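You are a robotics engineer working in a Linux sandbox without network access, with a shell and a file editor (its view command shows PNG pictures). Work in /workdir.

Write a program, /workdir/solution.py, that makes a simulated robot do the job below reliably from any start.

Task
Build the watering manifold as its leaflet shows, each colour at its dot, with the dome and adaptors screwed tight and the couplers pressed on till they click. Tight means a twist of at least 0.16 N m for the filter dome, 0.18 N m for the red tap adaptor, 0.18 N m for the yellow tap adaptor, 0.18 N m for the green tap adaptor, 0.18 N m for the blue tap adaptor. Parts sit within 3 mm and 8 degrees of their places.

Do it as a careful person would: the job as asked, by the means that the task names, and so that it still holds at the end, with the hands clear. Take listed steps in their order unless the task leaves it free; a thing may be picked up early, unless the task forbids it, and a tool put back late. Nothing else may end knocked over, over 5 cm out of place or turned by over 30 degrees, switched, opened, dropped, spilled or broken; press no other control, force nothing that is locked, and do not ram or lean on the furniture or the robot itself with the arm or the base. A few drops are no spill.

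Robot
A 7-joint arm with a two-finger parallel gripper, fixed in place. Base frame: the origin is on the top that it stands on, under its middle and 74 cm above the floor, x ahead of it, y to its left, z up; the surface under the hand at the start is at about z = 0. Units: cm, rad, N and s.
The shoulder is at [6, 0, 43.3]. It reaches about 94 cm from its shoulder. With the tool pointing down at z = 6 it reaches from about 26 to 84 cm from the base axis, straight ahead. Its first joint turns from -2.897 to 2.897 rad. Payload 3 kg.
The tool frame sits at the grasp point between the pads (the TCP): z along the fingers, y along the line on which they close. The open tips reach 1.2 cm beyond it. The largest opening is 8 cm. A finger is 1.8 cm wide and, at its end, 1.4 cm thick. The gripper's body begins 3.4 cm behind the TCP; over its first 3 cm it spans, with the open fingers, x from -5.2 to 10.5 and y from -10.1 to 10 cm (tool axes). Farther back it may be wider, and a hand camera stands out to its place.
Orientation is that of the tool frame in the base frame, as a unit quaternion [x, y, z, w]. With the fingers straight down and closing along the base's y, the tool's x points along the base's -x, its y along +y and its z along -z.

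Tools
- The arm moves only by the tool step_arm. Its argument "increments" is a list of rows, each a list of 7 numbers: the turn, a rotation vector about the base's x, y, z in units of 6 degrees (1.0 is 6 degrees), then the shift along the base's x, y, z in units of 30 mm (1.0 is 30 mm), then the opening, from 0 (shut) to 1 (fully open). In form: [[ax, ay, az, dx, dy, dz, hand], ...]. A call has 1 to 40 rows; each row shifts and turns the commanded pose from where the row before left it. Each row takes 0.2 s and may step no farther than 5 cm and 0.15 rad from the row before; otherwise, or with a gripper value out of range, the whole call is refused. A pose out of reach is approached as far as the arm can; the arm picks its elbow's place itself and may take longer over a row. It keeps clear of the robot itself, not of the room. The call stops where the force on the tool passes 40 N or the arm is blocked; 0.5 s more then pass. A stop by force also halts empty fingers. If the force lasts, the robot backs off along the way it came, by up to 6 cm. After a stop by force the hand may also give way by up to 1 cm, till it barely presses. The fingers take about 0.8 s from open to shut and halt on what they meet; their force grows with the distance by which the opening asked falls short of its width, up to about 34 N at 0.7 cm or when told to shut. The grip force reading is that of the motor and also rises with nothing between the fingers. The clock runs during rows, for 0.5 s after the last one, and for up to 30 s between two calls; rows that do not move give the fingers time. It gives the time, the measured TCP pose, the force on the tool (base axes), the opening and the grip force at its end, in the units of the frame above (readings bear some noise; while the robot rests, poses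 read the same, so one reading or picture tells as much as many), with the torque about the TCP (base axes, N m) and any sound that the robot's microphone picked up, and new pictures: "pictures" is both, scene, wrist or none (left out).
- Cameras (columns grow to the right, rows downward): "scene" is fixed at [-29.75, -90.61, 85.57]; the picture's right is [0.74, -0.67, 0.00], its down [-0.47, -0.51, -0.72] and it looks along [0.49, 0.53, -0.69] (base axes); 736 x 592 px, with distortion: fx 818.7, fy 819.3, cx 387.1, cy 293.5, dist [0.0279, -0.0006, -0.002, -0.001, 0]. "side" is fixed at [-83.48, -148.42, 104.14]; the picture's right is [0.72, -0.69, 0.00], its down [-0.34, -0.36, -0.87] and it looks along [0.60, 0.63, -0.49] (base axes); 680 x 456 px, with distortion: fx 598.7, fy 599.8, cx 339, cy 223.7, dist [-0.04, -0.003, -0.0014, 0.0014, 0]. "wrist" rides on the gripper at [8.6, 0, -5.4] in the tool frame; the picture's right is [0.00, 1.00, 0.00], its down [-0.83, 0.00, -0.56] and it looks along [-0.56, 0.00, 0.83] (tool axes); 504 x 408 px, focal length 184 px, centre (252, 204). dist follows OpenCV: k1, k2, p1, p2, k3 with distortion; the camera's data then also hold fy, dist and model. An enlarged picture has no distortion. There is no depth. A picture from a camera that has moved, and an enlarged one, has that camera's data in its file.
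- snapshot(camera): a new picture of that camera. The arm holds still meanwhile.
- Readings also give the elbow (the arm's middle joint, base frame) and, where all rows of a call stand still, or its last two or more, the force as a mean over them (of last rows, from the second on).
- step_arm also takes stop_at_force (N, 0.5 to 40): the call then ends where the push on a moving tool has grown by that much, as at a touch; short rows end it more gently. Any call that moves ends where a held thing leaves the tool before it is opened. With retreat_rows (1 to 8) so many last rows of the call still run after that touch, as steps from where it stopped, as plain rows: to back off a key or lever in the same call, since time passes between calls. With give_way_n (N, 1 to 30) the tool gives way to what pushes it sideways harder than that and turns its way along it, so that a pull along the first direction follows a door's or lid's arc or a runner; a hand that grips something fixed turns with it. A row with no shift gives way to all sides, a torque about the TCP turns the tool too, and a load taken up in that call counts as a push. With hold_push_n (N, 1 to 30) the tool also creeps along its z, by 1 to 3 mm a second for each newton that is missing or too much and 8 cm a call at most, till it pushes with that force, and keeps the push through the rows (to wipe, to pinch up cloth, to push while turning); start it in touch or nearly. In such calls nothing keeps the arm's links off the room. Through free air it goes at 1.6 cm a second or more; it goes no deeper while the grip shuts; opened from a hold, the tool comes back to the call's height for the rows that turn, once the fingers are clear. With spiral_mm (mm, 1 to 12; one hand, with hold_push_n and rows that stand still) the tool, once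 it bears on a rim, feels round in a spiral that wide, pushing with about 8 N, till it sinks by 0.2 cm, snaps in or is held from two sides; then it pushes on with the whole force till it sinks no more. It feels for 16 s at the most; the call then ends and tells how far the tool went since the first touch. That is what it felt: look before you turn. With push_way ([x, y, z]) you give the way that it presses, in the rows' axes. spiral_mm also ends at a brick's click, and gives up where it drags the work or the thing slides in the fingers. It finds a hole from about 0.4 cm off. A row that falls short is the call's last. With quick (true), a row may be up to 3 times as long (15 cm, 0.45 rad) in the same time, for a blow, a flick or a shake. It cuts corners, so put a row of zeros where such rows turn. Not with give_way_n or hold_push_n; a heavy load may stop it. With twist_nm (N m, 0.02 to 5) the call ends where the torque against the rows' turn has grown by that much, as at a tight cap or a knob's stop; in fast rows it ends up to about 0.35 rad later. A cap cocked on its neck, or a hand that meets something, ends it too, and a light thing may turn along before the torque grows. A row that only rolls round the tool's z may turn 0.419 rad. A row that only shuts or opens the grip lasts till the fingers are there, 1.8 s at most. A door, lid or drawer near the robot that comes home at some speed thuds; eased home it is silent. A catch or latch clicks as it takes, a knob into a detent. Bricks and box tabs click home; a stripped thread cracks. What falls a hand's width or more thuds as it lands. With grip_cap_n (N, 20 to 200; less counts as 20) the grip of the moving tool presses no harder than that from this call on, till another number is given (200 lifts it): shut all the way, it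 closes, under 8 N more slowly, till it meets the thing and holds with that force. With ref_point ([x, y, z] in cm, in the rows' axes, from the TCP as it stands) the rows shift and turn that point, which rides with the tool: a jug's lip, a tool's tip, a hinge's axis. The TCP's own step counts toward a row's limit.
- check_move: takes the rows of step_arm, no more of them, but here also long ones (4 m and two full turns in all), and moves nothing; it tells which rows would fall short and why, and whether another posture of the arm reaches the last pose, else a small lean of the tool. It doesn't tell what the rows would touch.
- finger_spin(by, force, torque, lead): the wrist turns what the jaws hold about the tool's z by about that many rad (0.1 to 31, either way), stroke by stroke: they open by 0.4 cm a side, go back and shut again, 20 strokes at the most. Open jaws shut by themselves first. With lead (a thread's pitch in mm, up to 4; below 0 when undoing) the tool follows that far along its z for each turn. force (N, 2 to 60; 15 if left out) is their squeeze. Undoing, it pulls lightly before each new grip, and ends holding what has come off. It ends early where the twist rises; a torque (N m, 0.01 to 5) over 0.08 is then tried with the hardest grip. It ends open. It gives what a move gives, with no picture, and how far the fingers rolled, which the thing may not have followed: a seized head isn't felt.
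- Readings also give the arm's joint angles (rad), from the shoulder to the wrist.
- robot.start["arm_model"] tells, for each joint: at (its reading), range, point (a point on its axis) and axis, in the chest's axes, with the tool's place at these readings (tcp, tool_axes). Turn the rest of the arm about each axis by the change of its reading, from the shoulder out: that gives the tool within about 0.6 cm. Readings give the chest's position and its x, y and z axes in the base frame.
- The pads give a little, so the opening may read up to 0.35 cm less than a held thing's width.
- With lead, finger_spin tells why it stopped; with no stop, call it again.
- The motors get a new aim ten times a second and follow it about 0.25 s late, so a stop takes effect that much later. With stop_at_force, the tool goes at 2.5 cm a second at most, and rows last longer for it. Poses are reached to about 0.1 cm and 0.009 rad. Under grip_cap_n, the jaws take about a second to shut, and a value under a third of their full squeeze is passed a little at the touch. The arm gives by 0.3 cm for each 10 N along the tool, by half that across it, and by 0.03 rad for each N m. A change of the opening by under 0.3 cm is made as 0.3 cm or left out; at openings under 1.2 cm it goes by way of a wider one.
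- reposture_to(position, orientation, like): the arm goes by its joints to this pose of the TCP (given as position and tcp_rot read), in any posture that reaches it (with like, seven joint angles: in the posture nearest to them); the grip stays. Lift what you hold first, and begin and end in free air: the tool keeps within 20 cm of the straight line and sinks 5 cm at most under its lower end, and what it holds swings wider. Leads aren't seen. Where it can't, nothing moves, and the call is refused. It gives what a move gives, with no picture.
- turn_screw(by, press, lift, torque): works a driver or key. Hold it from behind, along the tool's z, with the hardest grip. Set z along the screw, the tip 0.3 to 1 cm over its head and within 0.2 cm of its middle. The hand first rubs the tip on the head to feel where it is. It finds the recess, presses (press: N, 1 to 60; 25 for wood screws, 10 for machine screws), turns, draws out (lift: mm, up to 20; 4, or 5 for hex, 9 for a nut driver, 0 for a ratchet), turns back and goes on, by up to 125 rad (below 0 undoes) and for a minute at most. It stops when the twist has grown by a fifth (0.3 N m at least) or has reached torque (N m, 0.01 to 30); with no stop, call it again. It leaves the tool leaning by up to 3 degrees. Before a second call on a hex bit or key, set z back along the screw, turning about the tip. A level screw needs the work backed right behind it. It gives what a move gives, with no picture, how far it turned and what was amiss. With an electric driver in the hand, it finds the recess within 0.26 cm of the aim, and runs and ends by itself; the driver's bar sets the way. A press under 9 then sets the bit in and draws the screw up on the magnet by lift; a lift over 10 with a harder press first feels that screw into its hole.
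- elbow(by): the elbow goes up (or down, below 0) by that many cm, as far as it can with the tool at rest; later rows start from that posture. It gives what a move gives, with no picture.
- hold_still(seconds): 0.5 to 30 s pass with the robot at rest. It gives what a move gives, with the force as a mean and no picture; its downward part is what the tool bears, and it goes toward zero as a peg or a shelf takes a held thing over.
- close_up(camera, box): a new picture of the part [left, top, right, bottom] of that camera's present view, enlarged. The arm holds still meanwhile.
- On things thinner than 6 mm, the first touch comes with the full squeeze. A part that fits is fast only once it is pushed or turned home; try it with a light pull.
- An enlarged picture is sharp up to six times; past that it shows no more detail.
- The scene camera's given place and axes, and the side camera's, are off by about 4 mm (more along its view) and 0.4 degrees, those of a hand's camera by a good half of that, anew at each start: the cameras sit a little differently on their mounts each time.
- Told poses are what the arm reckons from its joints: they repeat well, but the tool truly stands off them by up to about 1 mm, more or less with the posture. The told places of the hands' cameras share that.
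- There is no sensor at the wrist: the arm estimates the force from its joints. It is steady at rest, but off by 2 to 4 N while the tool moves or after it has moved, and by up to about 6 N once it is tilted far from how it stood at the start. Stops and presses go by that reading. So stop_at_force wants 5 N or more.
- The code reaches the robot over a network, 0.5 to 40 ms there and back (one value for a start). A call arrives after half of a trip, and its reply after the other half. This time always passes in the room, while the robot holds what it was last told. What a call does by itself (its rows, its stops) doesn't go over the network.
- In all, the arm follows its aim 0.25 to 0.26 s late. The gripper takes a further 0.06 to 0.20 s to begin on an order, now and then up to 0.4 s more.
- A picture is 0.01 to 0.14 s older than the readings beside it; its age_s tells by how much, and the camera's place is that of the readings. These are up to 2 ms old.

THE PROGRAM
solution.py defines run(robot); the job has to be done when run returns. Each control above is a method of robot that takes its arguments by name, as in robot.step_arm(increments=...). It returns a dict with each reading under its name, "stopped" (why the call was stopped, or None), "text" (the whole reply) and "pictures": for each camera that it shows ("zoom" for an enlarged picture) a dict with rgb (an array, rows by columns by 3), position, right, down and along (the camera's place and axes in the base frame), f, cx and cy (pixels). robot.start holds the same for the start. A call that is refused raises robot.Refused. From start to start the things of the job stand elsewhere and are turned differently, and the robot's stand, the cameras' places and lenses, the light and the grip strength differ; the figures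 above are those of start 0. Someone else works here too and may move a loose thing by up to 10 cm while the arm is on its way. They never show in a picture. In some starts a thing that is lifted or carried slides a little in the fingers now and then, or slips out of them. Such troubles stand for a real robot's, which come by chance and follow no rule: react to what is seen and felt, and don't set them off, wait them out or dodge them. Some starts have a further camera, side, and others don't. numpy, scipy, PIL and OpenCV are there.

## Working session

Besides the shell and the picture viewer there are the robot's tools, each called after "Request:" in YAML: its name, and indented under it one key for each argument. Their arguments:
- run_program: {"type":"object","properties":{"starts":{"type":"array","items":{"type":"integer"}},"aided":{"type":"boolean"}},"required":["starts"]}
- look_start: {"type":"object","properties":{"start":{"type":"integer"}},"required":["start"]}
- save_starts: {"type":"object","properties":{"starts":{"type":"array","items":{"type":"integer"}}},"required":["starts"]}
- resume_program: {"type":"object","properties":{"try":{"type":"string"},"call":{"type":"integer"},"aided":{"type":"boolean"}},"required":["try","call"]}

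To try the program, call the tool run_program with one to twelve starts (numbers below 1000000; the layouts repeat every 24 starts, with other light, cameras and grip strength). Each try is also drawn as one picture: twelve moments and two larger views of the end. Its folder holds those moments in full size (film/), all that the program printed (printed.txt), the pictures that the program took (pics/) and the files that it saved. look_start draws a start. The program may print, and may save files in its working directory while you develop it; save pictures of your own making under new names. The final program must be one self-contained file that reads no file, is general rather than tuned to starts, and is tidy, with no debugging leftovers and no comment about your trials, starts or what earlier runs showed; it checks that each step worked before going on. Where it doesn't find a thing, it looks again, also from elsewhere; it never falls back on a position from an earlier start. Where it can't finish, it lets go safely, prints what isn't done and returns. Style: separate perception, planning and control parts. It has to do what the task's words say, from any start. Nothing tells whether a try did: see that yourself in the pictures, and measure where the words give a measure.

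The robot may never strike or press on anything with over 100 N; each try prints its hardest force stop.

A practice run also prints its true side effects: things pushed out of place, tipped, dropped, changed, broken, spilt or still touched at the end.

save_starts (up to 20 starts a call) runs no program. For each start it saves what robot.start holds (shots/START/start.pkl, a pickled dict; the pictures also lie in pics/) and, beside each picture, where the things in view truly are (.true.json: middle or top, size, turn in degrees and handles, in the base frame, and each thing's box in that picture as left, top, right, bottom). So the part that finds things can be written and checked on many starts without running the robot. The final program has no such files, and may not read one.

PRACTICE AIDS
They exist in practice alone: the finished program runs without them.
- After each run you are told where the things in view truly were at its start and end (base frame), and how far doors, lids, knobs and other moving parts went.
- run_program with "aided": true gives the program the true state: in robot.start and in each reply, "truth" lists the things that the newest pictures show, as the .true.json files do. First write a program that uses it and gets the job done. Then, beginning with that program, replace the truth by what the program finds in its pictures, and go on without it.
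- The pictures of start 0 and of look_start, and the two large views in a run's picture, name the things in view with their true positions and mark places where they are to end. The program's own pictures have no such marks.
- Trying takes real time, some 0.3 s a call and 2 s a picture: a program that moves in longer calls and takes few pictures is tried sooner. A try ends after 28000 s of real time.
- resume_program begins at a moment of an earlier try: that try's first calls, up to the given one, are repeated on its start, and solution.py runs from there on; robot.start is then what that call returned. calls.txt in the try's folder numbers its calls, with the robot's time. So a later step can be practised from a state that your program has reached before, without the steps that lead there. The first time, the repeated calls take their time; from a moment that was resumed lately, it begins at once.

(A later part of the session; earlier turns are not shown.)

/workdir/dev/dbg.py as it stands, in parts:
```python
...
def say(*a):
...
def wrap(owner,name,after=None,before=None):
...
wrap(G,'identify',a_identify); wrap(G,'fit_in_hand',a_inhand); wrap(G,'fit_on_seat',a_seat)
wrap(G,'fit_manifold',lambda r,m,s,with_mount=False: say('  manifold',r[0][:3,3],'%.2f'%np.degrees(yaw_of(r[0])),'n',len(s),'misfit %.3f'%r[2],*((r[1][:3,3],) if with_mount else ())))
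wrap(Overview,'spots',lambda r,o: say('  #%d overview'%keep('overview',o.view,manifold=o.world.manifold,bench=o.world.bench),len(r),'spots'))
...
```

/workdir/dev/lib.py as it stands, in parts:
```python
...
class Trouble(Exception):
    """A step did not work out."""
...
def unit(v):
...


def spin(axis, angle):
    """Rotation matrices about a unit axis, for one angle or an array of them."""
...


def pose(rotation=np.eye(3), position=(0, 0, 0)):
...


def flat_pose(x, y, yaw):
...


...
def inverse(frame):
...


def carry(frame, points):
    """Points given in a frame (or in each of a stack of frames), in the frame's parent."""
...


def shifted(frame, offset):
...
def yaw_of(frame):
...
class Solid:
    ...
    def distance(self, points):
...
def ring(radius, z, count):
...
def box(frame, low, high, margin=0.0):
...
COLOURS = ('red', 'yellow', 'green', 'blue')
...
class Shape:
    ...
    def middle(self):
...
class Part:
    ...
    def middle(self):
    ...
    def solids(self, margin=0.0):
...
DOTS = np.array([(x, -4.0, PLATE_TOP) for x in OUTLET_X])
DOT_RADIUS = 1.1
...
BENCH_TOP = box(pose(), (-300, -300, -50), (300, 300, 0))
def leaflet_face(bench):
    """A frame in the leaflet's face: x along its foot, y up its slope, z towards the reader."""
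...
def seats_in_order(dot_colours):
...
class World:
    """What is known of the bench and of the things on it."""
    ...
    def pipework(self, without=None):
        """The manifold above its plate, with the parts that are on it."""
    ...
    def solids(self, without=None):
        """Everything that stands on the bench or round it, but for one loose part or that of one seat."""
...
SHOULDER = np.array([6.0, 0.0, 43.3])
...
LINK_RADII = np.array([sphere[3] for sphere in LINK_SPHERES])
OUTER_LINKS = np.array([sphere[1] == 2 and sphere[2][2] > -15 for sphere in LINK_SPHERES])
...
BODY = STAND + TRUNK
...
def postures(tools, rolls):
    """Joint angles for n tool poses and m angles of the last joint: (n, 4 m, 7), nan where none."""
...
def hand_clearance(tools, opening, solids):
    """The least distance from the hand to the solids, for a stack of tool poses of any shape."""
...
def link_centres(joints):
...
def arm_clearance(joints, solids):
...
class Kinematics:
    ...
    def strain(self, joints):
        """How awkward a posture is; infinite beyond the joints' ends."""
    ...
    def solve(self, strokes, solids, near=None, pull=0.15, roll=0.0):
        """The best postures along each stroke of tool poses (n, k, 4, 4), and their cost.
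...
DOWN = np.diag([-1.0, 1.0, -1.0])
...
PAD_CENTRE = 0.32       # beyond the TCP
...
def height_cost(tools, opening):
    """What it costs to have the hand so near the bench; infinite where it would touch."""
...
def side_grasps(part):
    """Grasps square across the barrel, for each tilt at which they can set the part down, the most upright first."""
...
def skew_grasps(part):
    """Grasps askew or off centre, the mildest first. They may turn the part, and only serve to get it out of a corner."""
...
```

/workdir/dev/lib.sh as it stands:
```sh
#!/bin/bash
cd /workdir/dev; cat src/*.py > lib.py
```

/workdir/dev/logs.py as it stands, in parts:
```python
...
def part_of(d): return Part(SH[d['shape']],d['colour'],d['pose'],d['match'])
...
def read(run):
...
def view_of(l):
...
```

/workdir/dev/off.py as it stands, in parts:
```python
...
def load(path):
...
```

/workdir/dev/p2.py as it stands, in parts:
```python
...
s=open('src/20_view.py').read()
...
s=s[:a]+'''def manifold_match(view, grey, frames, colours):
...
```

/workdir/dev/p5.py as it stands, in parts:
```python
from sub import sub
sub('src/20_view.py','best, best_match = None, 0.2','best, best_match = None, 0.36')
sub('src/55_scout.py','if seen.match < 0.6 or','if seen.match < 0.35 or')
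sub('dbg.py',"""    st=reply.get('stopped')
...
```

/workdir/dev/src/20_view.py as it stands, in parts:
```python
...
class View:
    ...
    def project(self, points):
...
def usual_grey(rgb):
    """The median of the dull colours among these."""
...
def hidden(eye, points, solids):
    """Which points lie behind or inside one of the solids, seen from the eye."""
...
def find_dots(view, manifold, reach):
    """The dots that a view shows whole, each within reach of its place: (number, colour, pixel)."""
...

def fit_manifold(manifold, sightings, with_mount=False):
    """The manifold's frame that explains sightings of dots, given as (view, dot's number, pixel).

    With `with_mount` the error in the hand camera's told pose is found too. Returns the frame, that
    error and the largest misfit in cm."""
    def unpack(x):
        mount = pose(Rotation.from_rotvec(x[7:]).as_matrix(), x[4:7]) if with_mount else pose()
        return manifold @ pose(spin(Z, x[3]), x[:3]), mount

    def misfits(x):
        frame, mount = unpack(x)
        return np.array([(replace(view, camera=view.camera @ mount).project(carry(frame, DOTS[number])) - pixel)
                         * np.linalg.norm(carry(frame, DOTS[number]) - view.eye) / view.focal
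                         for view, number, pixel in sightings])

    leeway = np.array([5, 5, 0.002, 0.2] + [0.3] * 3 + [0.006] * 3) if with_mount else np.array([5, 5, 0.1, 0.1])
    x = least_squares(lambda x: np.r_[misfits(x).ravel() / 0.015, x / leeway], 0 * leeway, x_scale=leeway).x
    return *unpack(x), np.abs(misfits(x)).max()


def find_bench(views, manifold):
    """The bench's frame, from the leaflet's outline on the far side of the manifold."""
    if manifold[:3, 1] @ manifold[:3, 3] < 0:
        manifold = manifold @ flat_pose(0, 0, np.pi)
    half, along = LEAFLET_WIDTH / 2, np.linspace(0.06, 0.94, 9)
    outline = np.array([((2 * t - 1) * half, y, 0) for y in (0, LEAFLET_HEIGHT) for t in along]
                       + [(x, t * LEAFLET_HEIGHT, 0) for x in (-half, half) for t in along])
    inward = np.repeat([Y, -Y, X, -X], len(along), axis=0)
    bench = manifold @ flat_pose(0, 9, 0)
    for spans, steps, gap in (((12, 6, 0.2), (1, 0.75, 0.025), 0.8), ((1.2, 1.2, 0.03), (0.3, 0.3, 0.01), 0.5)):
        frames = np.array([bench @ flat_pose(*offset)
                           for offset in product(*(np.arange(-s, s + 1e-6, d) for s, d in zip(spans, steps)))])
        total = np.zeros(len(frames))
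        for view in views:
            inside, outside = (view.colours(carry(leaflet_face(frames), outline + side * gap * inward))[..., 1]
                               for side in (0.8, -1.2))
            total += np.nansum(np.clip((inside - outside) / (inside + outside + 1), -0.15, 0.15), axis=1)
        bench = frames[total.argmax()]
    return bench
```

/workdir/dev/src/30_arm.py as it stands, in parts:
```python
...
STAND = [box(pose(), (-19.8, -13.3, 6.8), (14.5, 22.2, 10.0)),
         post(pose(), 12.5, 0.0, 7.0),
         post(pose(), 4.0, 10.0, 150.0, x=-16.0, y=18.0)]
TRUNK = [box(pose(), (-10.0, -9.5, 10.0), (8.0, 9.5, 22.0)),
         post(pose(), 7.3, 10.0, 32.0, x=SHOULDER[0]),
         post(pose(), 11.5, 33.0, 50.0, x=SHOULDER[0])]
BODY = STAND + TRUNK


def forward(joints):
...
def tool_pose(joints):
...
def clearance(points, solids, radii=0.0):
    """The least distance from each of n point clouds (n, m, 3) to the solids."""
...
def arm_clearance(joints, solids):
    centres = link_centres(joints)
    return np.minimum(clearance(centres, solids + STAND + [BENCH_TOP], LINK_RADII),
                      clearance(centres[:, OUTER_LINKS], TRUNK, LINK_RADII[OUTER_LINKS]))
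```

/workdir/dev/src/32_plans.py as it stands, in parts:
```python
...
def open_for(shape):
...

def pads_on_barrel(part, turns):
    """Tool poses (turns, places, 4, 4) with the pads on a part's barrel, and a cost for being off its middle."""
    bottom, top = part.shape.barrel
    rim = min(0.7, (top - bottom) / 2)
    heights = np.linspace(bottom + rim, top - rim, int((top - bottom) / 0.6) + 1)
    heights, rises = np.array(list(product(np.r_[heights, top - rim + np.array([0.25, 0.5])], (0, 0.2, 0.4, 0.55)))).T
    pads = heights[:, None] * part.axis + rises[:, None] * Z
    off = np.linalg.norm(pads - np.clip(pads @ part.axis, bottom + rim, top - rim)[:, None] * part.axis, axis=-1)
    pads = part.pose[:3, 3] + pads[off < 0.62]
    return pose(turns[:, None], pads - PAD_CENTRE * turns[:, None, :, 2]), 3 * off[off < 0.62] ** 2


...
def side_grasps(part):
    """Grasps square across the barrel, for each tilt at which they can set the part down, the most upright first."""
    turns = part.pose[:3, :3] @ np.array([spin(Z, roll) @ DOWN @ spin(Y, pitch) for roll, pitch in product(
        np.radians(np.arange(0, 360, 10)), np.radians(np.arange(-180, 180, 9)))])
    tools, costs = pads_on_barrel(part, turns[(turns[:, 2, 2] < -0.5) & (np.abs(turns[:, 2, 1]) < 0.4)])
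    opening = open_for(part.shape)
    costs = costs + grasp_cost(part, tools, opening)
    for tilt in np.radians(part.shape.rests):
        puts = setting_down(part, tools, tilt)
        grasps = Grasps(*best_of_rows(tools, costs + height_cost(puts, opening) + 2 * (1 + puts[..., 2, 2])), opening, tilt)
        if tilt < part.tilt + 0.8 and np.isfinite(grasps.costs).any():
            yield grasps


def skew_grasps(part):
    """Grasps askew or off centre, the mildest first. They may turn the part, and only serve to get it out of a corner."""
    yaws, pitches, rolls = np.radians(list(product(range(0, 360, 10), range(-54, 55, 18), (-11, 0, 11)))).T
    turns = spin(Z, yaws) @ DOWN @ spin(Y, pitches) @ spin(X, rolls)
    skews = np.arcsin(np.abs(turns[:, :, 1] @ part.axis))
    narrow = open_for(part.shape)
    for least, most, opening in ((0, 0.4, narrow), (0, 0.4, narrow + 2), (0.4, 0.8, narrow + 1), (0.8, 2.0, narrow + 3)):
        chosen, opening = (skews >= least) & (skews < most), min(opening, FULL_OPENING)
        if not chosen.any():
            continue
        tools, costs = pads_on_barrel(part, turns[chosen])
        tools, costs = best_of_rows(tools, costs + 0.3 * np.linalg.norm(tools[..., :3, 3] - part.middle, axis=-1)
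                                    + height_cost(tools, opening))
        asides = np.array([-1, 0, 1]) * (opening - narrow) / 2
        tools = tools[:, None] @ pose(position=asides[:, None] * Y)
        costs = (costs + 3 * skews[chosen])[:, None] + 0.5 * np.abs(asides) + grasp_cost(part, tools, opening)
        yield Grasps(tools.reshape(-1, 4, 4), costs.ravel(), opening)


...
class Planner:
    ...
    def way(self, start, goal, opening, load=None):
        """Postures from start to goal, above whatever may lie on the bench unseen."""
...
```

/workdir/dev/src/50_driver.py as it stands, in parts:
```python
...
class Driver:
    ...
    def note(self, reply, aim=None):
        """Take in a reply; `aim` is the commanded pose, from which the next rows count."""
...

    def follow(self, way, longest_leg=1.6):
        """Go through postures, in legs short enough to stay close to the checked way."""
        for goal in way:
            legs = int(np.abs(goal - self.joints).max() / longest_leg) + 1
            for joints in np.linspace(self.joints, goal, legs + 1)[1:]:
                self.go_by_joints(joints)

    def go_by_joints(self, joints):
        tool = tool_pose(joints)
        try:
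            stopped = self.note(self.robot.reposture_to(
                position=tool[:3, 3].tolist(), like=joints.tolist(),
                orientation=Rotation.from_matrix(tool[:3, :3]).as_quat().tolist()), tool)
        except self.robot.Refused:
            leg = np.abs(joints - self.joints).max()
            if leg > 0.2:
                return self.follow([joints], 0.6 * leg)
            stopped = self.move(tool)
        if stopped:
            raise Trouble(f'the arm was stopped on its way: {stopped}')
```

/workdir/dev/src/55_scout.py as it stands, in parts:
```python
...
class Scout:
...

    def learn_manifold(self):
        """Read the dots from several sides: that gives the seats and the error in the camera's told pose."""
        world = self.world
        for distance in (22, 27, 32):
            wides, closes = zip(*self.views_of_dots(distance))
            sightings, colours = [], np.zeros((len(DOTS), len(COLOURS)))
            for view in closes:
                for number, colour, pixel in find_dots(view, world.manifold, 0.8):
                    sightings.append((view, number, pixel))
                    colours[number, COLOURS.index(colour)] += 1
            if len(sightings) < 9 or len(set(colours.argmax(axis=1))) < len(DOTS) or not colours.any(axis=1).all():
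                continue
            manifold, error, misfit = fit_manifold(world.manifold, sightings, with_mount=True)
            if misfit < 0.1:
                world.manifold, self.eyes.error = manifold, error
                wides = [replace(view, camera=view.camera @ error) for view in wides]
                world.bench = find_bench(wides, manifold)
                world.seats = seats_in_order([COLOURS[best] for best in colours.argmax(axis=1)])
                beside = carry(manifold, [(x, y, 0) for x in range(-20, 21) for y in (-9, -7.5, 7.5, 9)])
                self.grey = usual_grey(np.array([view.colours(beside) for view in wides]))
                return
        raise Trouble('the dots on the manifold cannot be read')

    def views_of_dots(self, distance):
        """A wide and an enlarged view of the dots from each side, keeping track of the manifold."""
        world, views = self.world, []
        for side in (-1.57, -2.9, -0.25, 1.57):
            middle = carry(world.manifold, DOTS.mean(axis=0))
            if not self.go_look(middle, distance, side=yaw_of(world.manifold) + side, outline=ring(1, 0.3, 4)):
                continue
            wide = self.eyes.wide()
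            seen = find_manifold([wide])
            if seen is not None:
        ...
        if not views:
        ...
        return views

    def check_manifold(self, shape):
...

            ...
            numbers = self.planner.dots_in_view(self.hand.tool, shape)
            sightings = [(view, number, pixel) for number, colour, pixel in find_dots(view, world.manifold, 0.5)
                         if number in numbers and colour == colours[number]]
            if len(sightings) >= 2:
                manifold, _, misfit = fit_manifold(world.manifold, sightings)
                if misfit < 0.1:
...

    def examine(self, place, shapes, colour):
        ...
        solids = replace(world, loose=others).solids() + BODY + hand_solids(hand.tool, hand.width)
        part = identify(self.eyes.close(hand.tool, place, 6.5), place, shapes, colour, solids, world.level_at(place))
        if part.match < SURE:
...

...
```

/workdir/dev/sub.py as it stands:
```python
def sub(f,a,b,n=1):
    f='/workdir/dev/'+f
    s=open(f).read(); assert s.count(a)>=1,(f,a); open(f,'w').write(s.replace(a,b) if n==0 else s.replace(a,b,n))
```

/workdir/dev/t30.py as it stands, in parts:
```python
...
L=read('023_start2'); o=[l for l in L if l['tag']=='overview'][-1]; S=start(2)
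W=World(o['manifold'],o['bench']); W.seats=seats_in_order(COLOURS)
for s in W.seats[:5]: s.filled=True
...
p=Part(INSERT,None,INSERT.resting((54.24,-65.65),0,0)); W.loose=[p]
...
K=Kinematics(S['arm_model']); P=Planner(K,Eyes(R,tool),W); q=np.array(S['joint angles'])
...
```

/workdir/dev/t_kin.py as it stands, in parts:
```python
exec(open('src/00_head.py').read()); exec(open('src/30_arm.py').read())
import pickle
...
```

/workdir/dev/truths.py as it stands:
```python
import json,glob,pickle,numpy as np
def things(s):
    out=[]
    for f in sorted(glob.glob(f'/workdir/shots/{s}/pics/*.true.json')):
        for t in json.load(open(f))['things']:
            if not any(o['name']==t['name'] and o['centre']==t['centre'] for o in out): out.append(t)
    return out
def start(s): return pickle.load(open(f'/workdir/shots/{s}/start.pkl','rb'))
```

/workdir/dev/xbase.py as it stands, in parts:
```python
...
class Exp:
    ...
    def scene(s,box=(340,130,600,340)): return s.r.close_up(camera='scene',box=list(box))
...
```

```bash
cd /workdir/dev; ./lib.sh; cat > t31.py <<'EOF'
from off import *
for q in ([-1.24,0.32,1.02,2.86,-1.04,0.39,-1.52],[-1.37,0.35,1.11,2.87,-1.1,0.4,-1.58],[0.72,0.21,0.67,2.94,-1.,0.09,-2.33],[0.68,0.2,0.71,2.94,-0.97,0.1,-2.35]):
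    q=np.array([q]); o=link_centres(q)[:,OUTER_LINKS]; u=(o-SHOULDER)@spin(Z,q[:,0])
    print([ (box(pose(),(0,-h,0),(0,h,0)).distance(u)-LINK_RADII[OUTER_LINKS]).min().round(2) for h in (3,4.5,6,7.5,9)], (box(pose(),(0,-6,0),(0,6,0)).distance(u)-LINK_RADII[OUTER_LINKS]).argmin())
EOF
python t31.py; cat >> t30.py <<'EOF'
names=['back','left','right','leaflet','plate']
for g in chain(side_grasps(p),skew_grasps(p)):
    ok=np.isfinite(g.costs); T=g.tools[ok]; sol=W.solids(without=p)
    J,c1=K.solve(T[:,None],sol); r=np.isfinite(c1)
    if r.any():
        R=np.array([hand_clearance(T[r],g.opening,[s]) for s in sol+BODY])
        b=R.min(0).argsort()[::-1][:3]
        print('reachable: best room',R.min(0)[b],'by',R.argmin(0)[b],'z',T[r][b[0],:3,2],'y',T[r][b[0],:3,1])
print(W.bench, np.linalg.norm(p.middle[:2]-SHOULDER[:2]))
EOF
python t30.py; grep -n "truly" -m1 ../runs/023_start2/*.txt | cut -c1-100
```

```text
[np.float64(13.26), np.float64(11.96), np.float64(10.7), np.float64(9.48), np.float64(8.33)] 3
[np.float64(12.66), np.float64(11.3), np.float64(9.97), np.float64(8.68), np.float64(7.43)] 3
[np.float64(11.63), np.float64(10.69), np.float64(9.84), np.float64(9.11), np.float64(8.52)] 3
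[np.float64(11.65), np.float64(10.65), np.float64(9.73), np.float64(8.92), np.float64(8.25)] 3
bench [30.8   5.3   1.25]
None 4.2 24 room 10 reach 0 0 both 0 descents 0 max tilt 0.0
0.0 4.2 396 room 130 reach 81 39 both 0 descents 0 max tilt 54.0
None 4.2 1080 room 357 reach 210 90 both 0 descents 0 max tilt 55.0
None 6.2 648 room 219 reach 140 70 both 0 descents 0 max tilt 54.0
reachable: best room [-0.82 -0.82 -0.83] by [3 3 3] z [ 0.59 -0.   -0.81] y [-0. -1.  0.]
reachable: best room [-0.82 -0.82 -0.82] by [3 3 3] z [ 0.59 -0.   -0.81] y [-0. -1.  0.]
reachable: best room [ 0.03 -0.43 -0.48] by [3 3 3] z [ 0.05 -0.3  -0.95] y [-0.98 -0.17  0.  ]
[[  0.01   1.     0.    48.63]
 [ -1.     0.01   0.   -34.91]
 [  0.     0.     1.    -0.  ]
 [  0.     0.     0.     1.  ]] 81.46790840570291
```

View /workdir/shots/2/pics/000_scene.png

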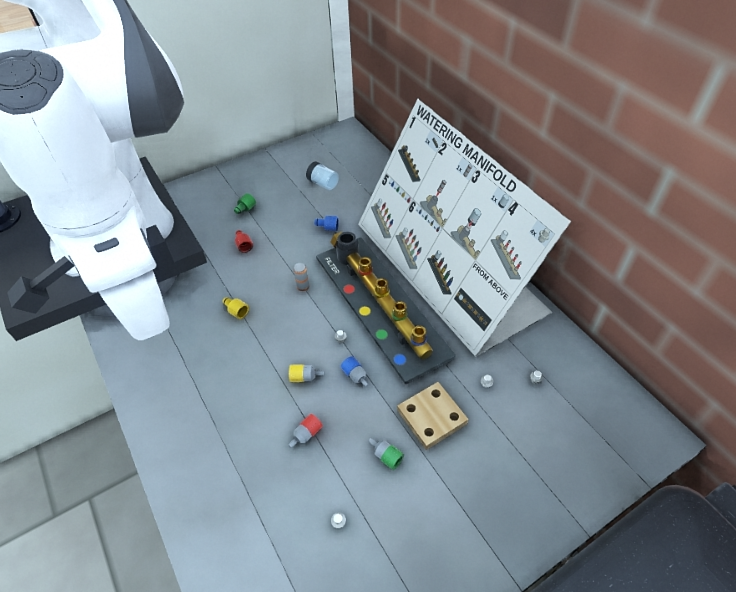

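```bash
cd /workdir/dev; head -10 t30.py > t32.py; cat >> t32.py <<'EOF'
yaws,pitches,rolls=np.radians(list(product(range(0,360,5),range(-54,55,6),(-22,-11,0,11,22)))).T
turns=spin(Z,yaws)@DOWN@spin(Y,pitches)@spin(X,rolls)
for name,h in (('spigot',2.3),('flange',1.4)):
  T=pose(turns,p.pose[:3,3]+h*Z-PAD_CENTRE*turns[:,:,2])
  for thick in (9,0.5):
    sol=W.solids(without=p); sol[3]=box(leaflet_face(W.bench),(-21,0,-thick),(21,29.7,0),margin=0.5)
    room=hand_clearance(T,4.2,sol+BODY); ok=np.flatnonzero((room>0.35)&np.isfinite(height_cost(T,4.2)))
    J,c=K.solve(T[ok,None],[]); ok2=ok[np.isfinite(c)]
    rl=np.arange(K.low[6],K.high[6],0.03); best=[]
    for i in ok2:
        Q=postures(T[i][None],rl)[0]; s=K.strain(Q); Q=Q[np.isfinite(s)]
        if len(Q):
            a=arm_clearance(Q,sol); best.append((a.max(),room[i],*np.degrees([yaws[i],pitches[i],rolls[i]]),s[np.isfinite(s)][a.argmax()],np.argsort(s[np.isfinite(s)]).tolist().index(a.argmax()),(a>1).sum()))
    best=np.array(best); print(name,thick,len(ok),len(ok2),(best[:,0]>1).sum()); print(best[np.argsort(-np.minimum(best[:,0],best[:,1]+.6))][:6].round(2))
EOF
python t32.py
```

```text
spigot 9 1308 35 26
[[ 5.66  3.53 80.    0.   22.   10.32 16.   22.  ]
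 [ 5.26  3.27 75.    0.   22.    9.82 19.   28.  ]
 [ 4.85  3.   70.    0.   22.    9.56 22.   33.  ]
 [ 4.43  2.71 65.    0.   22.    9.49 26.   35.  ]
 [ 4.02  2.46 60.    0.   22.    9.72 31.   34.  ]
 [ 3.02  2.38 90.   12.   11.    1.37 15.   19.  ]]
spigot 0.5 1543 57 35
[[ 5.66  3.53 80.    0.   22.   10.32 16.   22.  ]
 [ 5.26  3.27 75.    0.   22.    9.82 19.   28.  ]
 [ 4.85  3.   70.    0.   22.    9.56 22.   33.  ]
 [ 4.43  2.71 65.    0.   22.    9.49 26.   35.  ]
 [ 4.02  2.46 60.    0.   22.    9.72 31.   34.  ]
 [ 3.02  2.38 90.   12.   11.    1.37 15.   19.  ]]
flange 9 277 1 0
[[ 0.51  0.57 95.   18.    0.    1.47  4.    0.  ]]
flange 0.5 358 4 1
[[  1.04   0.37 105.    18.     0.     0.99   5.     8.  ]
 [  0.81   1.14 100.    18.     0.     2.16  14.     0.  ]
 [  0.51   1.1   95.    18.     0.     1.47   4.     0.  ]
 [ -1.56   0.67  85.    24.     0.     1.25   7.     0.  ]]
```

```bash
cd /workdir; for f in runs/02*/trace.txt; do echo -n "$(basename $(dirname $f)): "; grep "in hand" $f | grep -o " w1\.[0-9]*" | tr -d '\n'; echo; done; cd dev; python - <<'EOF'
import json,glob
from collections import Counter
C=Counter()
for f in glob.glob('/workdir/shots/*/pics/*scene.true.json'):
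    T=json.load(open(f)); T=T if isinstance(T,list) else T.get('things',T)
    for t in T:
        if 'insert' in t['name'] and 'block' not in t['name']: C[round(t.get('tilt',0))]+=1
print(C)
EOF
```

```text
020_start0:  w1.20 w1.20 w1.20 w1.20
021_start1: 
021_start2: 
021_start3: 
021_start4: 
021_start5: 
021_start6: 
023_start1:  w1.19 w1.19 w1.19 w1.15
023_start2:  w1.19 w1.19 w1.19
023_start3: 
023_start33:  w1.15 w1.15 w1.15 w1.18
023_start37: 
023_start5:  w1.14 w1.17 w1.14 w1.17
023_start6:  w1.19 w1.19 w1.19 w1.16 w1.19
023_start8:  w1.20 w1.20 w1.15 w1.15
024_start3: 
024_start37: 
Counter({0: 134, 116: 2})
```

```bash
cd /workdir/dev; cat > p6.py <<'EOF'
from sub import sub
# 1. the robot's own guard round its shoulder, and a bounded way on when a leg is refused
sub('src/30_arm.py','''BODY = STAND + TRUNK
''','''BODY = STAND + TRUNK
YOKE = box(pose(), (0, -5.5, 0), (0, 5.5, 0), margin=9.8)   # about the shoulder; it turns with the first joint
''')
sub('src/30_arm.py','''    return np.minimum(clearance(centres, solids + STAND + [BENCH_TOP], LINK_RADII),
                      clearance(centres[:, OUTER_LINKS], TRUNK, LINK_RADII[OUTER_LINKS]))
''','''    outer, radii = centres[:, OUTER_LINKS], LINK_RADII[OUTER_LINKS]
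    return np.min([clearance(centres, solids + STAND + [BENCH_TOP], LINK_RADII), clearance(outer, TRUNK, radii),
                   clearance((outer - SHOULDER) @ spin(Z, joints[:, 0]), [YOKE], radii)], axis=0)
''')
s=open('src/50_driver.py').read(); i=s.index('    def follow(')
open('src/50_driver.py','w').write(s[:i]+'''    def follow(self, way, longest_leg=1.6):
        """Go through postures, in legs short enough to stay close to the checked way."""
        for start, goal in zip([self.joints] + way, way):
            postures_along = np.linspace(start, goal, int(np.abs(goal - start).max() / longest_leg) + 2)
            for leg in zip(postures_along, postures_along[1:]):
                stopped = self.go_by_joints(*leg)
                if stopped:
                    raise Trouble(f'the arm was stopped on its way: {stopped}')

    def go_by_joints(self, start, goal):
        """Where the arm will not take the goal's posture, the tool goes the same way in postures of its choice."""
        tool = tool_pose(goal)
        try:
            return self.note(self.robot.reposture_to(
                position=tool[:3, 3].tolist(), like=goal.tolist(),
                orientation=Rotation.from_matrix(tool[:3, :3]).as_quat().tolist()), tool)
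        except self.robot.Refused:
            tools = tool_pose(np.linspace(start, goal, int(np.abs(goal - start).max() / 0.25) + 2)[1:])
            return next(filter(None, map(self.move, tools)), None)


''')
# 2. skew grasps may take a part higher up, and lean more
sub('src/32_plans.py','''def pads_on_barrel(part, turns):
    """Tool poses (turns, places, 4, 4) with the pads on a part's barrel, and a cost for being off its middle."""
    bottom, top = part.shape.barrel
''','''def pads_on(part, bottom, top, turns):
    """Tool poses (turns, places, 4, 4) with the pads on a stretch of a part, and a cost for being off its middle."""
''')
sub('src/32_plans.py','''    tools, costs = pads_on_barrel(part, turns[(turns[:, 2, 2] < -0.5) & (np.abs(turns[:, 2, 1]) < 0.4)])
''','''    tools, costs = pads_on(part, *part.shape.barrel, turns[(turns[:, 2, 2] < -0.5) & (np.abs(turns[:, 2, 1]) < 0.4)])
''')
sub('src/32_plans.py','''range(-54, 55, 18), (-11, 0, 11))''','''range(-54, 55, 18), range(-22, 23, 11))''')
sub('src/32_plans.py','''    narrow = open_for(part.shape)
''','''    narrow, (bottom, top) = open_for(part.shape), part.shape.barrel
''')
sub('src/32_plans.py','''pads_on_barrel(part, turns[chosen])''','''pads_on(part, bottom, max(top, part.shape.hold - PAD_CENTRE), turns[chosen])''')
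# 3. calibration
s=open('src/20_view.py').read(); i=s.index('def fit_manifold('); j=s.index('def find_bench(')
open('src/20_view.py','w').write(s[:i]+'''def dot_misfit(view, camera, dot, pixel):
    """By how many cm a dot is seen beside its place, if the view was taken from this pose."""
    return (replace(view, camera=camera).project(dot) - pixel) * np.linalg.norm(dot - view.eye) / view.focal


def fit_within(leeway, misfits):
    """The unknowns, each believed to lie within its leeway of zero, with the least misfits; and the largest of those."""
    leeway = np.array(leeway, float)
    best = least_squares(lambda x: np.r_[np.ravel(misfits(x)) / 0.01, x / leeway], 0 * leeway, x_scale=leeway,
                         loss='soft_l1', f_scale=2.0).x
    return best, np.abs(misfits(best)).max()


def fit_manifold(manifold, view, sightings):
    """The manifold's frame that explains a view's dots, given as (number, pixel); and the largest misfit."""
    def frame(x):
        return flat_pose(*manifold[:2, 3], yaw_of(manifold)) @ pose(spin(Z, x[3]), x[:3])

    best, misfit = fit_within([5, 5, 0.05, 0.1], lambda x: [
        dot_misfit(view, view.camera, carry(frame(x), DOTS[number]), pixel) for number, pixel in sightings])
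    return frame(best), misfit


def calibrate(manifold, views, sightings):
    """The manifold's frame and the error in the hand camera's told pose, and the largest misfit.

    Each view has its sightings of dots, as (number, pixel), and may be a little off its told place."""
    def frames(x):
        return manifold @ flat_pose(*x[:3]), pose(Rotation.from_rotvec(x[3:6]).as_matrix(), x[6:9])

    def misfits(x):
        frame, error = frames(x)
        return [dot_misfit(view, shifted(view.camera @ error, offset), carry(frame, DOTS[number]), pixel)
                for view, seen, offset in zip(views, sightings, x[9:].reshape(-1, 3)) for number, pixel in seen]

    best, misfit = fit_within([5, 5, 0.2] + [0.004] * 3 + [0.25] * 3 + [0.04] * 3 * len(views), misfits)
    return *frames(best), misfit


'''+s[j:])
s=open('src/55_scout.py').read(); i=s.index('    def learn_manifold('); j=s.index('    def views_of_dots(')
open('src/55_scout.py','w').write(s[:i]+'''    def learn_manifold(self):
        """Read the dots from several sides: that gives the seats and the error in the camera's told pose."""
        world = self.world
        for distance in (22, 27, 32, 24, 29):
            wides, closes = zip(*self.views_of_dots(distance))
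            votes, sightings = np.zeros((len(DOTS), len(COLOURS))), []
            for view in closes:
                found = find_dots(view, world.manifold, 0.8)
                for number, colour, _ in found:
                    votes[number, COLOURS.index(colour)] += 1
                rims = carry(world.manifold, DOTS[:, None] + ring(DOT_RADIUS + 0.1, 0.05, 12))
                covered = hidden(view.eye, rims, world.pipework()[1:]).any(axis=1)
                sightings.append([(number, pixel) for number, _, pixel in found if not covered[number]])
            colours = [COLOURS[best] for best in votes.argmax(axis=1)]
            if sum(map(len, sightings)) < 8 or len(set(colours)) < len(DOTS) or not votes.any(axis=1).all():
                continue
            manifold, error, misfit = calibrate(world.manifold, closes, sightings)
            if misfit < 0.1:
                world.manifold, world.seats, self.eyes.error = manifold, seats_in_order(colours), error
                wides = [replace(view, camera=view.camera @ error) for view in wides]
                world.bench = find_bench(wides, manifold)
                beside = carry(manifold, [(x, y, 0) for x in range(-20, 21) for y in (-9, -7.5, 7.5, 9)])
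                self.grey = usual_grey(np.array([view.colours(beside) for view in wides]))
                return
        raise Trouble('the dots on the manifold cannot be read')

'''+s[j:])
sub('src/55_scout.py','''sightings = [(view, number, pixel) for number, colour''','''sightings = [(number, pixel) for number, colour''')
sub('src/55_scout.py','''manifold, _, misfit = fit_manifold(world.manifold, sightings)''','''manifold, misfit = fit_manifold(world.manifold, view, sightings)''')
sub('dbg.py','''wrap(G,'fit_manifold',lambda r,m,s,with_mount=False: say('  manifold',r[0][:3,3],'%.2f'%np.degrees(yaw_of(r[0])),'n',len(s),'misfit %.3f'%r[2],*((r[1][:3,3],) if with_mount else ())))''',
'''wrap(G,'fit_manifold',lambda r,m,v,s: say('  manifold',r[0][:3,3],'%.2f'%np.degrees(yaw_of(r[0])),'n',len(s),'misfit %.3f'%r[1]))
wrap(G,'calibrate',lambda r,m,v,s: say('  calibrated',r[0][:3,3],'%.2f'%np.degrees(yaw_of(r[0])),'n',list(map(len,s)),'misfit %.3f'%r[2],r[1][:3,3]))''')
EOF
python p6.py; ./lib.sh; python t30.py 2>&1 | head -5; cat > t29.py <<'EOF'
from logs import *
import re
for f in sorted(glob.glob('/workdir/runs/023*/log.pkl')):
    L=read(f); C=[l for l in L if l['tag']=='cal']
    if not C: continue
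    M=C[0]['manifold']; V=[view_of(l) for l in C[1::2]]; W=World(M,None); S=[]
    for v in V:
        rims = carry(M, DOTS[:, None] + ring(DOT_RADIUS + 0.1, 0.05, 12)); cov=hidden(v.eye, rims, W.pipework()[1:]).any(axis=1)
        S.append([(n,p) for n,c,p in find_dots(v,M,0.8) if not cov[n]])
    F,E,m=calibrate(M,V,S)
    l0=[l for l in L if l['tag']=='identify'][0]
    tr=open(f.replace('log.pkl','trace.txt')).read()
    import lib0
    R=[]
    from old29 import old_error
    E0=old_error(M,V)
    for l in L:
        if l['tag']!='identify': continue
        p=part_of(l['part']); T=[t for t in l['truth'] if p.shape.name in t['name'] and np.linalg.norm(t['centre']-p.middle)<0.6]
        cam=l['raw']['camera']
        if not T or np.linalg.norm(cam[:3,3]-p.middle)>20: continue
        c2=cam@inverse(E0)@E; d=c2[:3,:3]@cam[:3,:3].T@(p.middle-cam[:3,3]); mm=c2[:3,3]+d*(p.middle[2]-c2[2,3])/d[2]
        e=mm-T[0]['centre']; y=unit(cam[:3,0]*(1,1,0)); R.append((e@np.cross(y,-Z),e@y))
    print(f.split('/')[3],list(map(len,S)),E[:3,3],np.degrees(Rotation.from_matrix(E[:3,:3]).as_rotvec()),'misfit %.3f'%m,'err',len(R),np.mean(R,0),np.std(R,0))
EOF
sed -i '/import lib0/d' t29.py; cat > old29.py <<'EOF'
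from off import *
def old_error(manifold,V):
    sightings=[(v,n,p) for v in V for n,c,p in find_dots(v,manifold,0.8)]
    def unpack(x): return manifold @ pose(spin(Z, x[3]), x[:3]), pose(Rotation.from_rotvec(x[7:]).as_matrix(), x[4:7])
    def misfits(x):
        frame, mount = unpack(x)
        return np.array([dot_misfit(v,v.camera@mount,carry(frame,DOTS[n]),p) for v,n,p in sightings])
    leeway = np.array([5, 5, 0.002, 0.2] + [0.3] * 3 + [0.006] * 3)
    return unpack(least_squares(lambda x: np.r_[misfits(x).ravel() / 0.015, x / leeway], 0 * leeway, x_scale=leeway).x)[1]
EOF
python t29.py
```

```text
bench [30.8   5.3   1.25]
None 4.2 24 room 10 reach 0 0 both 0 descents 0 max tilt 0.0
0.0 4.2 396 room 130 reach 81 39 both 0 descents 0 max tilt 54.0
None 4.2 3240 room 1131 reach 867 423 both 57 descents 3 max tilt 57.0
None 6.2 2088 room 707 reach 519 265 both 9 descents 1 max tilt 57.0Traceback (most recent call last):
  File "/workdir/dev/t29.py", line 10, in <module>
    F,E,m=calibrate(M,V,S)
          ~~~~~~~~~^^^^^^^
TypeError: calibrate() takes from 1 to 2 positional arguments but 3 were given
```

```bash
cd /workdir/dev; sed -i 's/\bcalibrate(/fit_camera_error(/' src/20_view.py src/55_scout.py t29.py; sed -i "s/'calibrate'/'fit_camera_error'/" dbg.py; ./lib.sh; python t29.py; cat off.py | head -40
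```

```text
023_start1 [4, 4, 4, 3] [0.06 0.03 0.2 ] [-0.25 -0.26 -0.17] misfit 0.007 err 30 [-0.07  0.01] [0.08 0.07]
023_start2 [4, 4, 4, 3] [-0.1  -0.1  -0.11] [-0.1  -0.18 -0.11] misfit 0.009 err 6 [-0.06  0.01] [0.07 0.05]
023_start33 [4, 4, 4, 4] [-0.01  0.08  0.54] [-0.   -0.07 -0.05] misfit 0.008 err 26 [-0.02  0.  ] [0.03 0.04]
023_start37 [4, 3, 3, 3] [-0.14 -0.09  0.4 ] [ 0.   -0.01  0.02] misfit 0.012 err 1 [ 0.02 -0.03] [0. 0.]
023_start5 [4, 4, 4, 4] [0.   0.21 0.18] [-0.15  0.24  0.14] misfit 0.009 err 32 [-0.03  0.04] [0.09 0.07]
023_start6 [4, 3, 3, 3] [-0.19 -0.02 -0.23] [ 0.02 -0.01 -0.06] misfit 0.005 err 10 [-0.07  0.03] [0.07 0.06]
023_start8 [4, 4, 4, 3] [-0.14 -0.01  0.35] [0.06 0.3  0.21] misfit 0.010 err 39 [-0.05 -0.01] [0.06 0.06]
from lib import *
import pickle,glob,time
from PIL import Image
np.set_printoptions(precision=2,suppress=True,linewidth=200)
def load(path):
    D=pickle.load(open(path,'rb'))
    for l in D['log']: l['view']=View(l['rgb'].astype(np.float32),l['camera'],l['focal'],l['centre'],clear_rows=250 if l['tag'] in('cal','survey','last') else np.inf)
    return D
def calibrate(D,tag='calzoom'):
    V=[l['view'] for l in D['log'] if l['tag']==tag]
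    M=find_manifold(V[:1]); S=[(v,n,p) for v in V for n,c,p in find_dots(v,M,0.8)]
    M,E,err=fit_manifold(M,S,True); return M,E,err,len(S)
def draw(view,part,size=300,radius=4.5):
    p=view.patch(part.middle,radius,size/2/radius); im=np.ascontiguousarray(np.nan_to_num(p.rgb).clip(0,255).astype(np.uint8))
    pts,_,w=Sketch(part.shape,part.pose,p.eye).edges()
    for u in p.project(carry(part.pose,pts)):
        cv2.circle(im,tuple(np.round((u-.5)*16).astype(int)),12,(255,0,255),-1,cv2.LINE_AA,4)
    cv2.putText(im,'%s %d %.2f'%(part.shape.name[-7:],round(np.degrees(part.tilt)),part.match),(3,14),0,.5,(0,0,0),3);cv2.putText(im,'%s %d %.2f'%(part.shape.name[-7:],round(np.degrees(part.tilt)),part.match),(3,14),0,.5,(255,255,255))
    return im
def sheet(ims,cols,out):
    h=max(i.shape[0] for i in ims); w=max(i.shape[1] for i in ims); m=np.zeros((h*((len(ims)+cols-1)//cols),w*cols,3),np.uint8)
    for k,i in enumerate(ims): m[k//cols*h:k//cols*h+i.shape[0],k%cols*w:k%cols*w+i.shape[1]]=i
    Image.fromarray(m).save(out)
def kinds(name):
    c=name.split()[0]
    if c in COLOURS: return (ADAPTOR,COUPLER),c
    return (SCREEN,DOME,INSERT),None
```

```bash
cd /workdir; grep -h "in hand" runs/023_start{8,1,5,33}/trace.txt | sed 's/.*thought//' | awk '{print}' | cut -c1-130 | grep -v "true \[[ -]*0\.0[0-9]* *[ -]*0\.0[0-9]* *[ -]*0\.[01][0-9]* *\]" | head -30; grep -n -A3 -B3 "slipped" runs/023_start8/trace.txt | cut -c1-190; cat dev/evh.py
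```

```text
 [-0.01  0.    2.21] seen [-0.01 -0.   -0.07] pitch 0.4 m0.55 w2.50 true [0.   0.04 0.01] tilt 0
 [-0.01  0.    1.67] seen [-0.01  0.   -0.09] pitch 0.5 m0.40 w1.20 true [-0.01 -0.04 -0.  ] tilt 1
 [ 0.02 -0.    1.7 ] seen [-0.   -0.   -0.05] pitch -0.0 m0.43 w1.20 true [ 0.11 -0.02 -0.  ] tilt 0
 [ 0.   -0.    1.72] seen [ 0.01 -0.   -0.04] pitch -0.5 m0.51 w1.15 true [ 0.15 -0.04 -0.06] tilt 0
 [-0.02  0.   -0.2 ] seen [-0.01  0.   -0.05] pitch -0.9 m0.61 w3.05 true [ 0.1   0.09 -0.05] tilt 0
 [-0.    0.    0.78] seen [ 0.01  0.   -0.02] pitch -0.9 m0.61 w2.58 true [0.15 0.   0.04] tilt 0
 [0.03 0.   1.75] seen [ 0.02 -0.   -0.14] pitch -0.7 m0.52 w4.79 true [-0.14 -0.03 -0.04] tilt 0
 [0.03 0.   1.75] seen [-0.07 -0.   -0.06] pitch 2.7 m0.35 w1.19 true [ 0.03 -0.03 -0.  ] tilt 0
 [0.04 0.   1.69] seen [-0.01  0.   -0.04] pitch 0.3 m0.45 w1.19 true [0.12 0.01 0.03] tilt 0
 [0.02 0.   1.7 ] seen [ 0.    0.   -0.12] pitch 0.1 m0.34 w1.15 true [-0.01 -0.    0.03] tilt 0
 [-0.02 -0.   -0.21] seen [-0.01 -0.   -0.03] pitch -0.9 m0.70 w3.06 true [ 0.19 -0.04 -0.02] tilt 0
 [-0.03 -0.   -0.21] seen [-0.01 -0.   -0.04] pitch -0.5 m0.69 w3.10 true [ 0.22 -0.01  0.04] tilt 0
 [-0.01  0.   -0.17] seen [-0.01 -0.   -0.05] pitch -0.9 m0.72 w3.10 true [ 0.1  -0.01 -0.04] tilt 0
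 [ 0.01 -0.    0.7 ] seen [-0.   -0.   -0.06] pitch 0.1 m0.69 w2.59 true [ 0.17 -0.05 -0.05] tilt 1
 [-0.01 -0.    1.78] seen [ 0.06  0.   -0.04] pitch -2.2 m0.41 w4.78 true [ 0.12  0.05 -0.04] tilt 0
 [-0.01  0.    1.7 ] seen [ 0.    0.   -0.06] pitch 0.1 m0.52 w1.17 true [-0.   -0.02 -0.03] tilt 1
 [-0.02  0.    1.72] seen [-0.  0.  0.] pitch 0.3 m0.42 w1.14 true [ 0.11 -0.03 -0.05] tilt 0
 [-0.02  0.   -0.21] seen [-0.01  0.   -0.02] pitch -1.3 m0.46 w3.12 true [-0.08 -0.   -0.03] tilt 0
 [-0.03  0.   -0.19] seen [-0.03 -0.    0.12] pitch -3.0 m0.60 w3.04 true [ 0.16 -0.04 -0.04] tilt 0
 [-0.02  0.   -0.19] seen [-0.01  0.   -0.02] pitch -1.0 m0.59 w3.12 true [0.01 0.02 0.  ] tilt 0
 [ 0.03  0.   -0.22] seen [-0.02  0.    0.08] pitch -1.8 m0.59 w3.07 true [0.1  0.01 0.04] tilt 0
 [0.01 0.   0.72] seen [-0.    0.   -0.04] pitch 0.0 m0.61 w2.57 true [-0.12 -0.02  0.01] tilt 0
 [-0.01  0.    0.79] seen [ 0.01 -0.   -0.02] pitch -0.6 m0.60 w2.57 true [-0.03 -0.02  0.  ] tilt 0
 [-0.04  0.    0.74] seen [ 0.01 -0.    0.06] pitch -0.8 m0.43 w2.57 true [ 0.17 -0.04 -0.02] tilt 0
 [0.01 0.   1.74] seen [ 0.06 -0.   -0.02] pitch -2.6 m0.46 w4.77 true [0.1  0.04 0.07] tilt 0
 [ 0.01 -0.    1.72] seen [ 0.06  0.   -0.04] pitch -2.3 m0.48 w1.15 true [-0.04 -0.    0.02] tilt 0
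 [ 0.02  0.   -0.19] seen [-0.    0.   -0.01] pitch -0.7 m0.51 w3.07 true [0.14 0.02 0.01] tilt 0
 [ 0.01 -0.   -0.17] seen [-0.01  0.    0.02] pitch -0.9 m0.65 w3.11 true [ 0.02  0.08 -0.  ] tilt 0
 [-0.03  0.    0.72] seen [-0.    0.   -0.06] pitch 0.6 m0.40 w2.59 true [-0.05  0.07  0.  ] tilt 1
257-1490.8  move green coupler [69.34 24.78  1.5 ] t90 m0.74 open 5.0 skew 0 z [ 0.35  0.47 -0.81] cost 2.6 to [60.9  11.84  2.14] 2.5
258-1497.7   #89 identify green coupler [69.41 24.81  1.5 ] t90 m0.66 d11 err [ 0.01  0.11 -0.  ] tilt 90 dyaw 1
259-1505.7   STOP stopped in row 5: the held thing left the tool; the commanded pose is now the measured one [69.94 25.5   6.97]
260:1505.7 TROUBLE in pick : the part slipped out of the fingers | tool [69.94 25.5   6.97] w 0.0
261-1508.0  look round [69.94 25.5   6.97]
262-1510.7   #90 overview 2 spots
263-1510.7   #91 identify green coupler [73.31 21.9   1.5 ] t90 m0.69 d30 err [0.01 0.1  0.  ] tilt 90 dyaw 91
--
286-1597.7   #99 identify blue coupler [52.38 17.82  3.  ] t0 m0.50 d15 err [-0.02  0.02  0.  ] tilt 0 dyaw 0
287-1606.8  picked w 2.6
288-1608.5   STOP the held thing left the tool; the commanded pose is now the measured one [51.79 25.28 13.2 ]
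289:1608.5 TROUBLE in travel : the part slipped out of the fingers | tool [51.79 25.28 13.2 ] w 0.0
290-1610.5  look round [51.79 25.28 13.2 ]
291-1612.4   #100 overview 0 spots
292-1612.4 SEAT blue hose coupler
# re-run in-hand and on-seat fits on logged views
from logs import *
import sys,os
def near(l,p,m):
    T=[t for t in l['truth'] if p.shape.name in t['name'] and (p.colour or '') in t['name']]
    return min(T,key=lambda t:np.linalg.norm(t['centre']-m),default=None)
def one(job):
    run,n,l=job
    if l['tag']=='hand':
        h=part_of(l['held']); r=fit_in_hand(view_of(l),l['tool'],h,l['opening'],l['grey']); t=near(l,r,carry(l['tool'],r.middle))
        e=r.middle-carry(inverse(l['tool']),t['centre']) if t else np.full(3,np.nan); a=np.degrees(np.arctan2(r.axis[0],-r.axis[2]))
        return l['tag'],r.shape.name,r.match,e,f"{run} #{n} hand {r.shape.name} m{r.match:.2f} moved {r.middle-h.middle} err {e} pitch {a:.1f} true tilt {t and t['tilt']}",abs(abs(a)-(t['tilt'] if t else 0))
    p=part_of(l['nominal']); r=fit_on_seat(view_of(l),p,solids_of(l),l['grey']); t=near(l,r,r.middle)
    e=r.middle-t['centre'] if t else np.full(3,np.nan)
    return l['tag'],r.shape.name,r.match,e,f"{run} #{n} seat {r.shape.name} m{r.match:.2f} off {r.middle-p.middle} err {e}",0
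if __name__=='__main__':
    from multiprocessing import Pool
    only=sys.argv[1]; jobs=[]
    for pat in sys.argv[2:]:
        for f in sorted(glob.glob(f'/workdir/runs/{pat}*/log.pkl')):
            jobs+=[(f.split('/')[3],n,l) for n,l in enumerate(read(f)) if l['tag'] in('hand','seat') and (only=='all' or only==l['tag'] or only in l['part']['shape'])]
    with Pool(2) as P: R=P.map(one,jobs,2)
    for k in sorted({r[:2] for r in R}):
        S=[r for r in R if r[:2]==k]; e=np.array([r[3] for r in S]); print(*k,len(S),'match',np.percentile([r[2] for r in S],[0,10,50]),'err',np.nanmean(e,0),'sd',np.nanstd(e,0))
    for r in R:
        if "-v" in os.environ.get("V","") or r[2]<0.3 or not np.abs(r[3]).max()<0.25 or r[5]>3: print(r[4])
```

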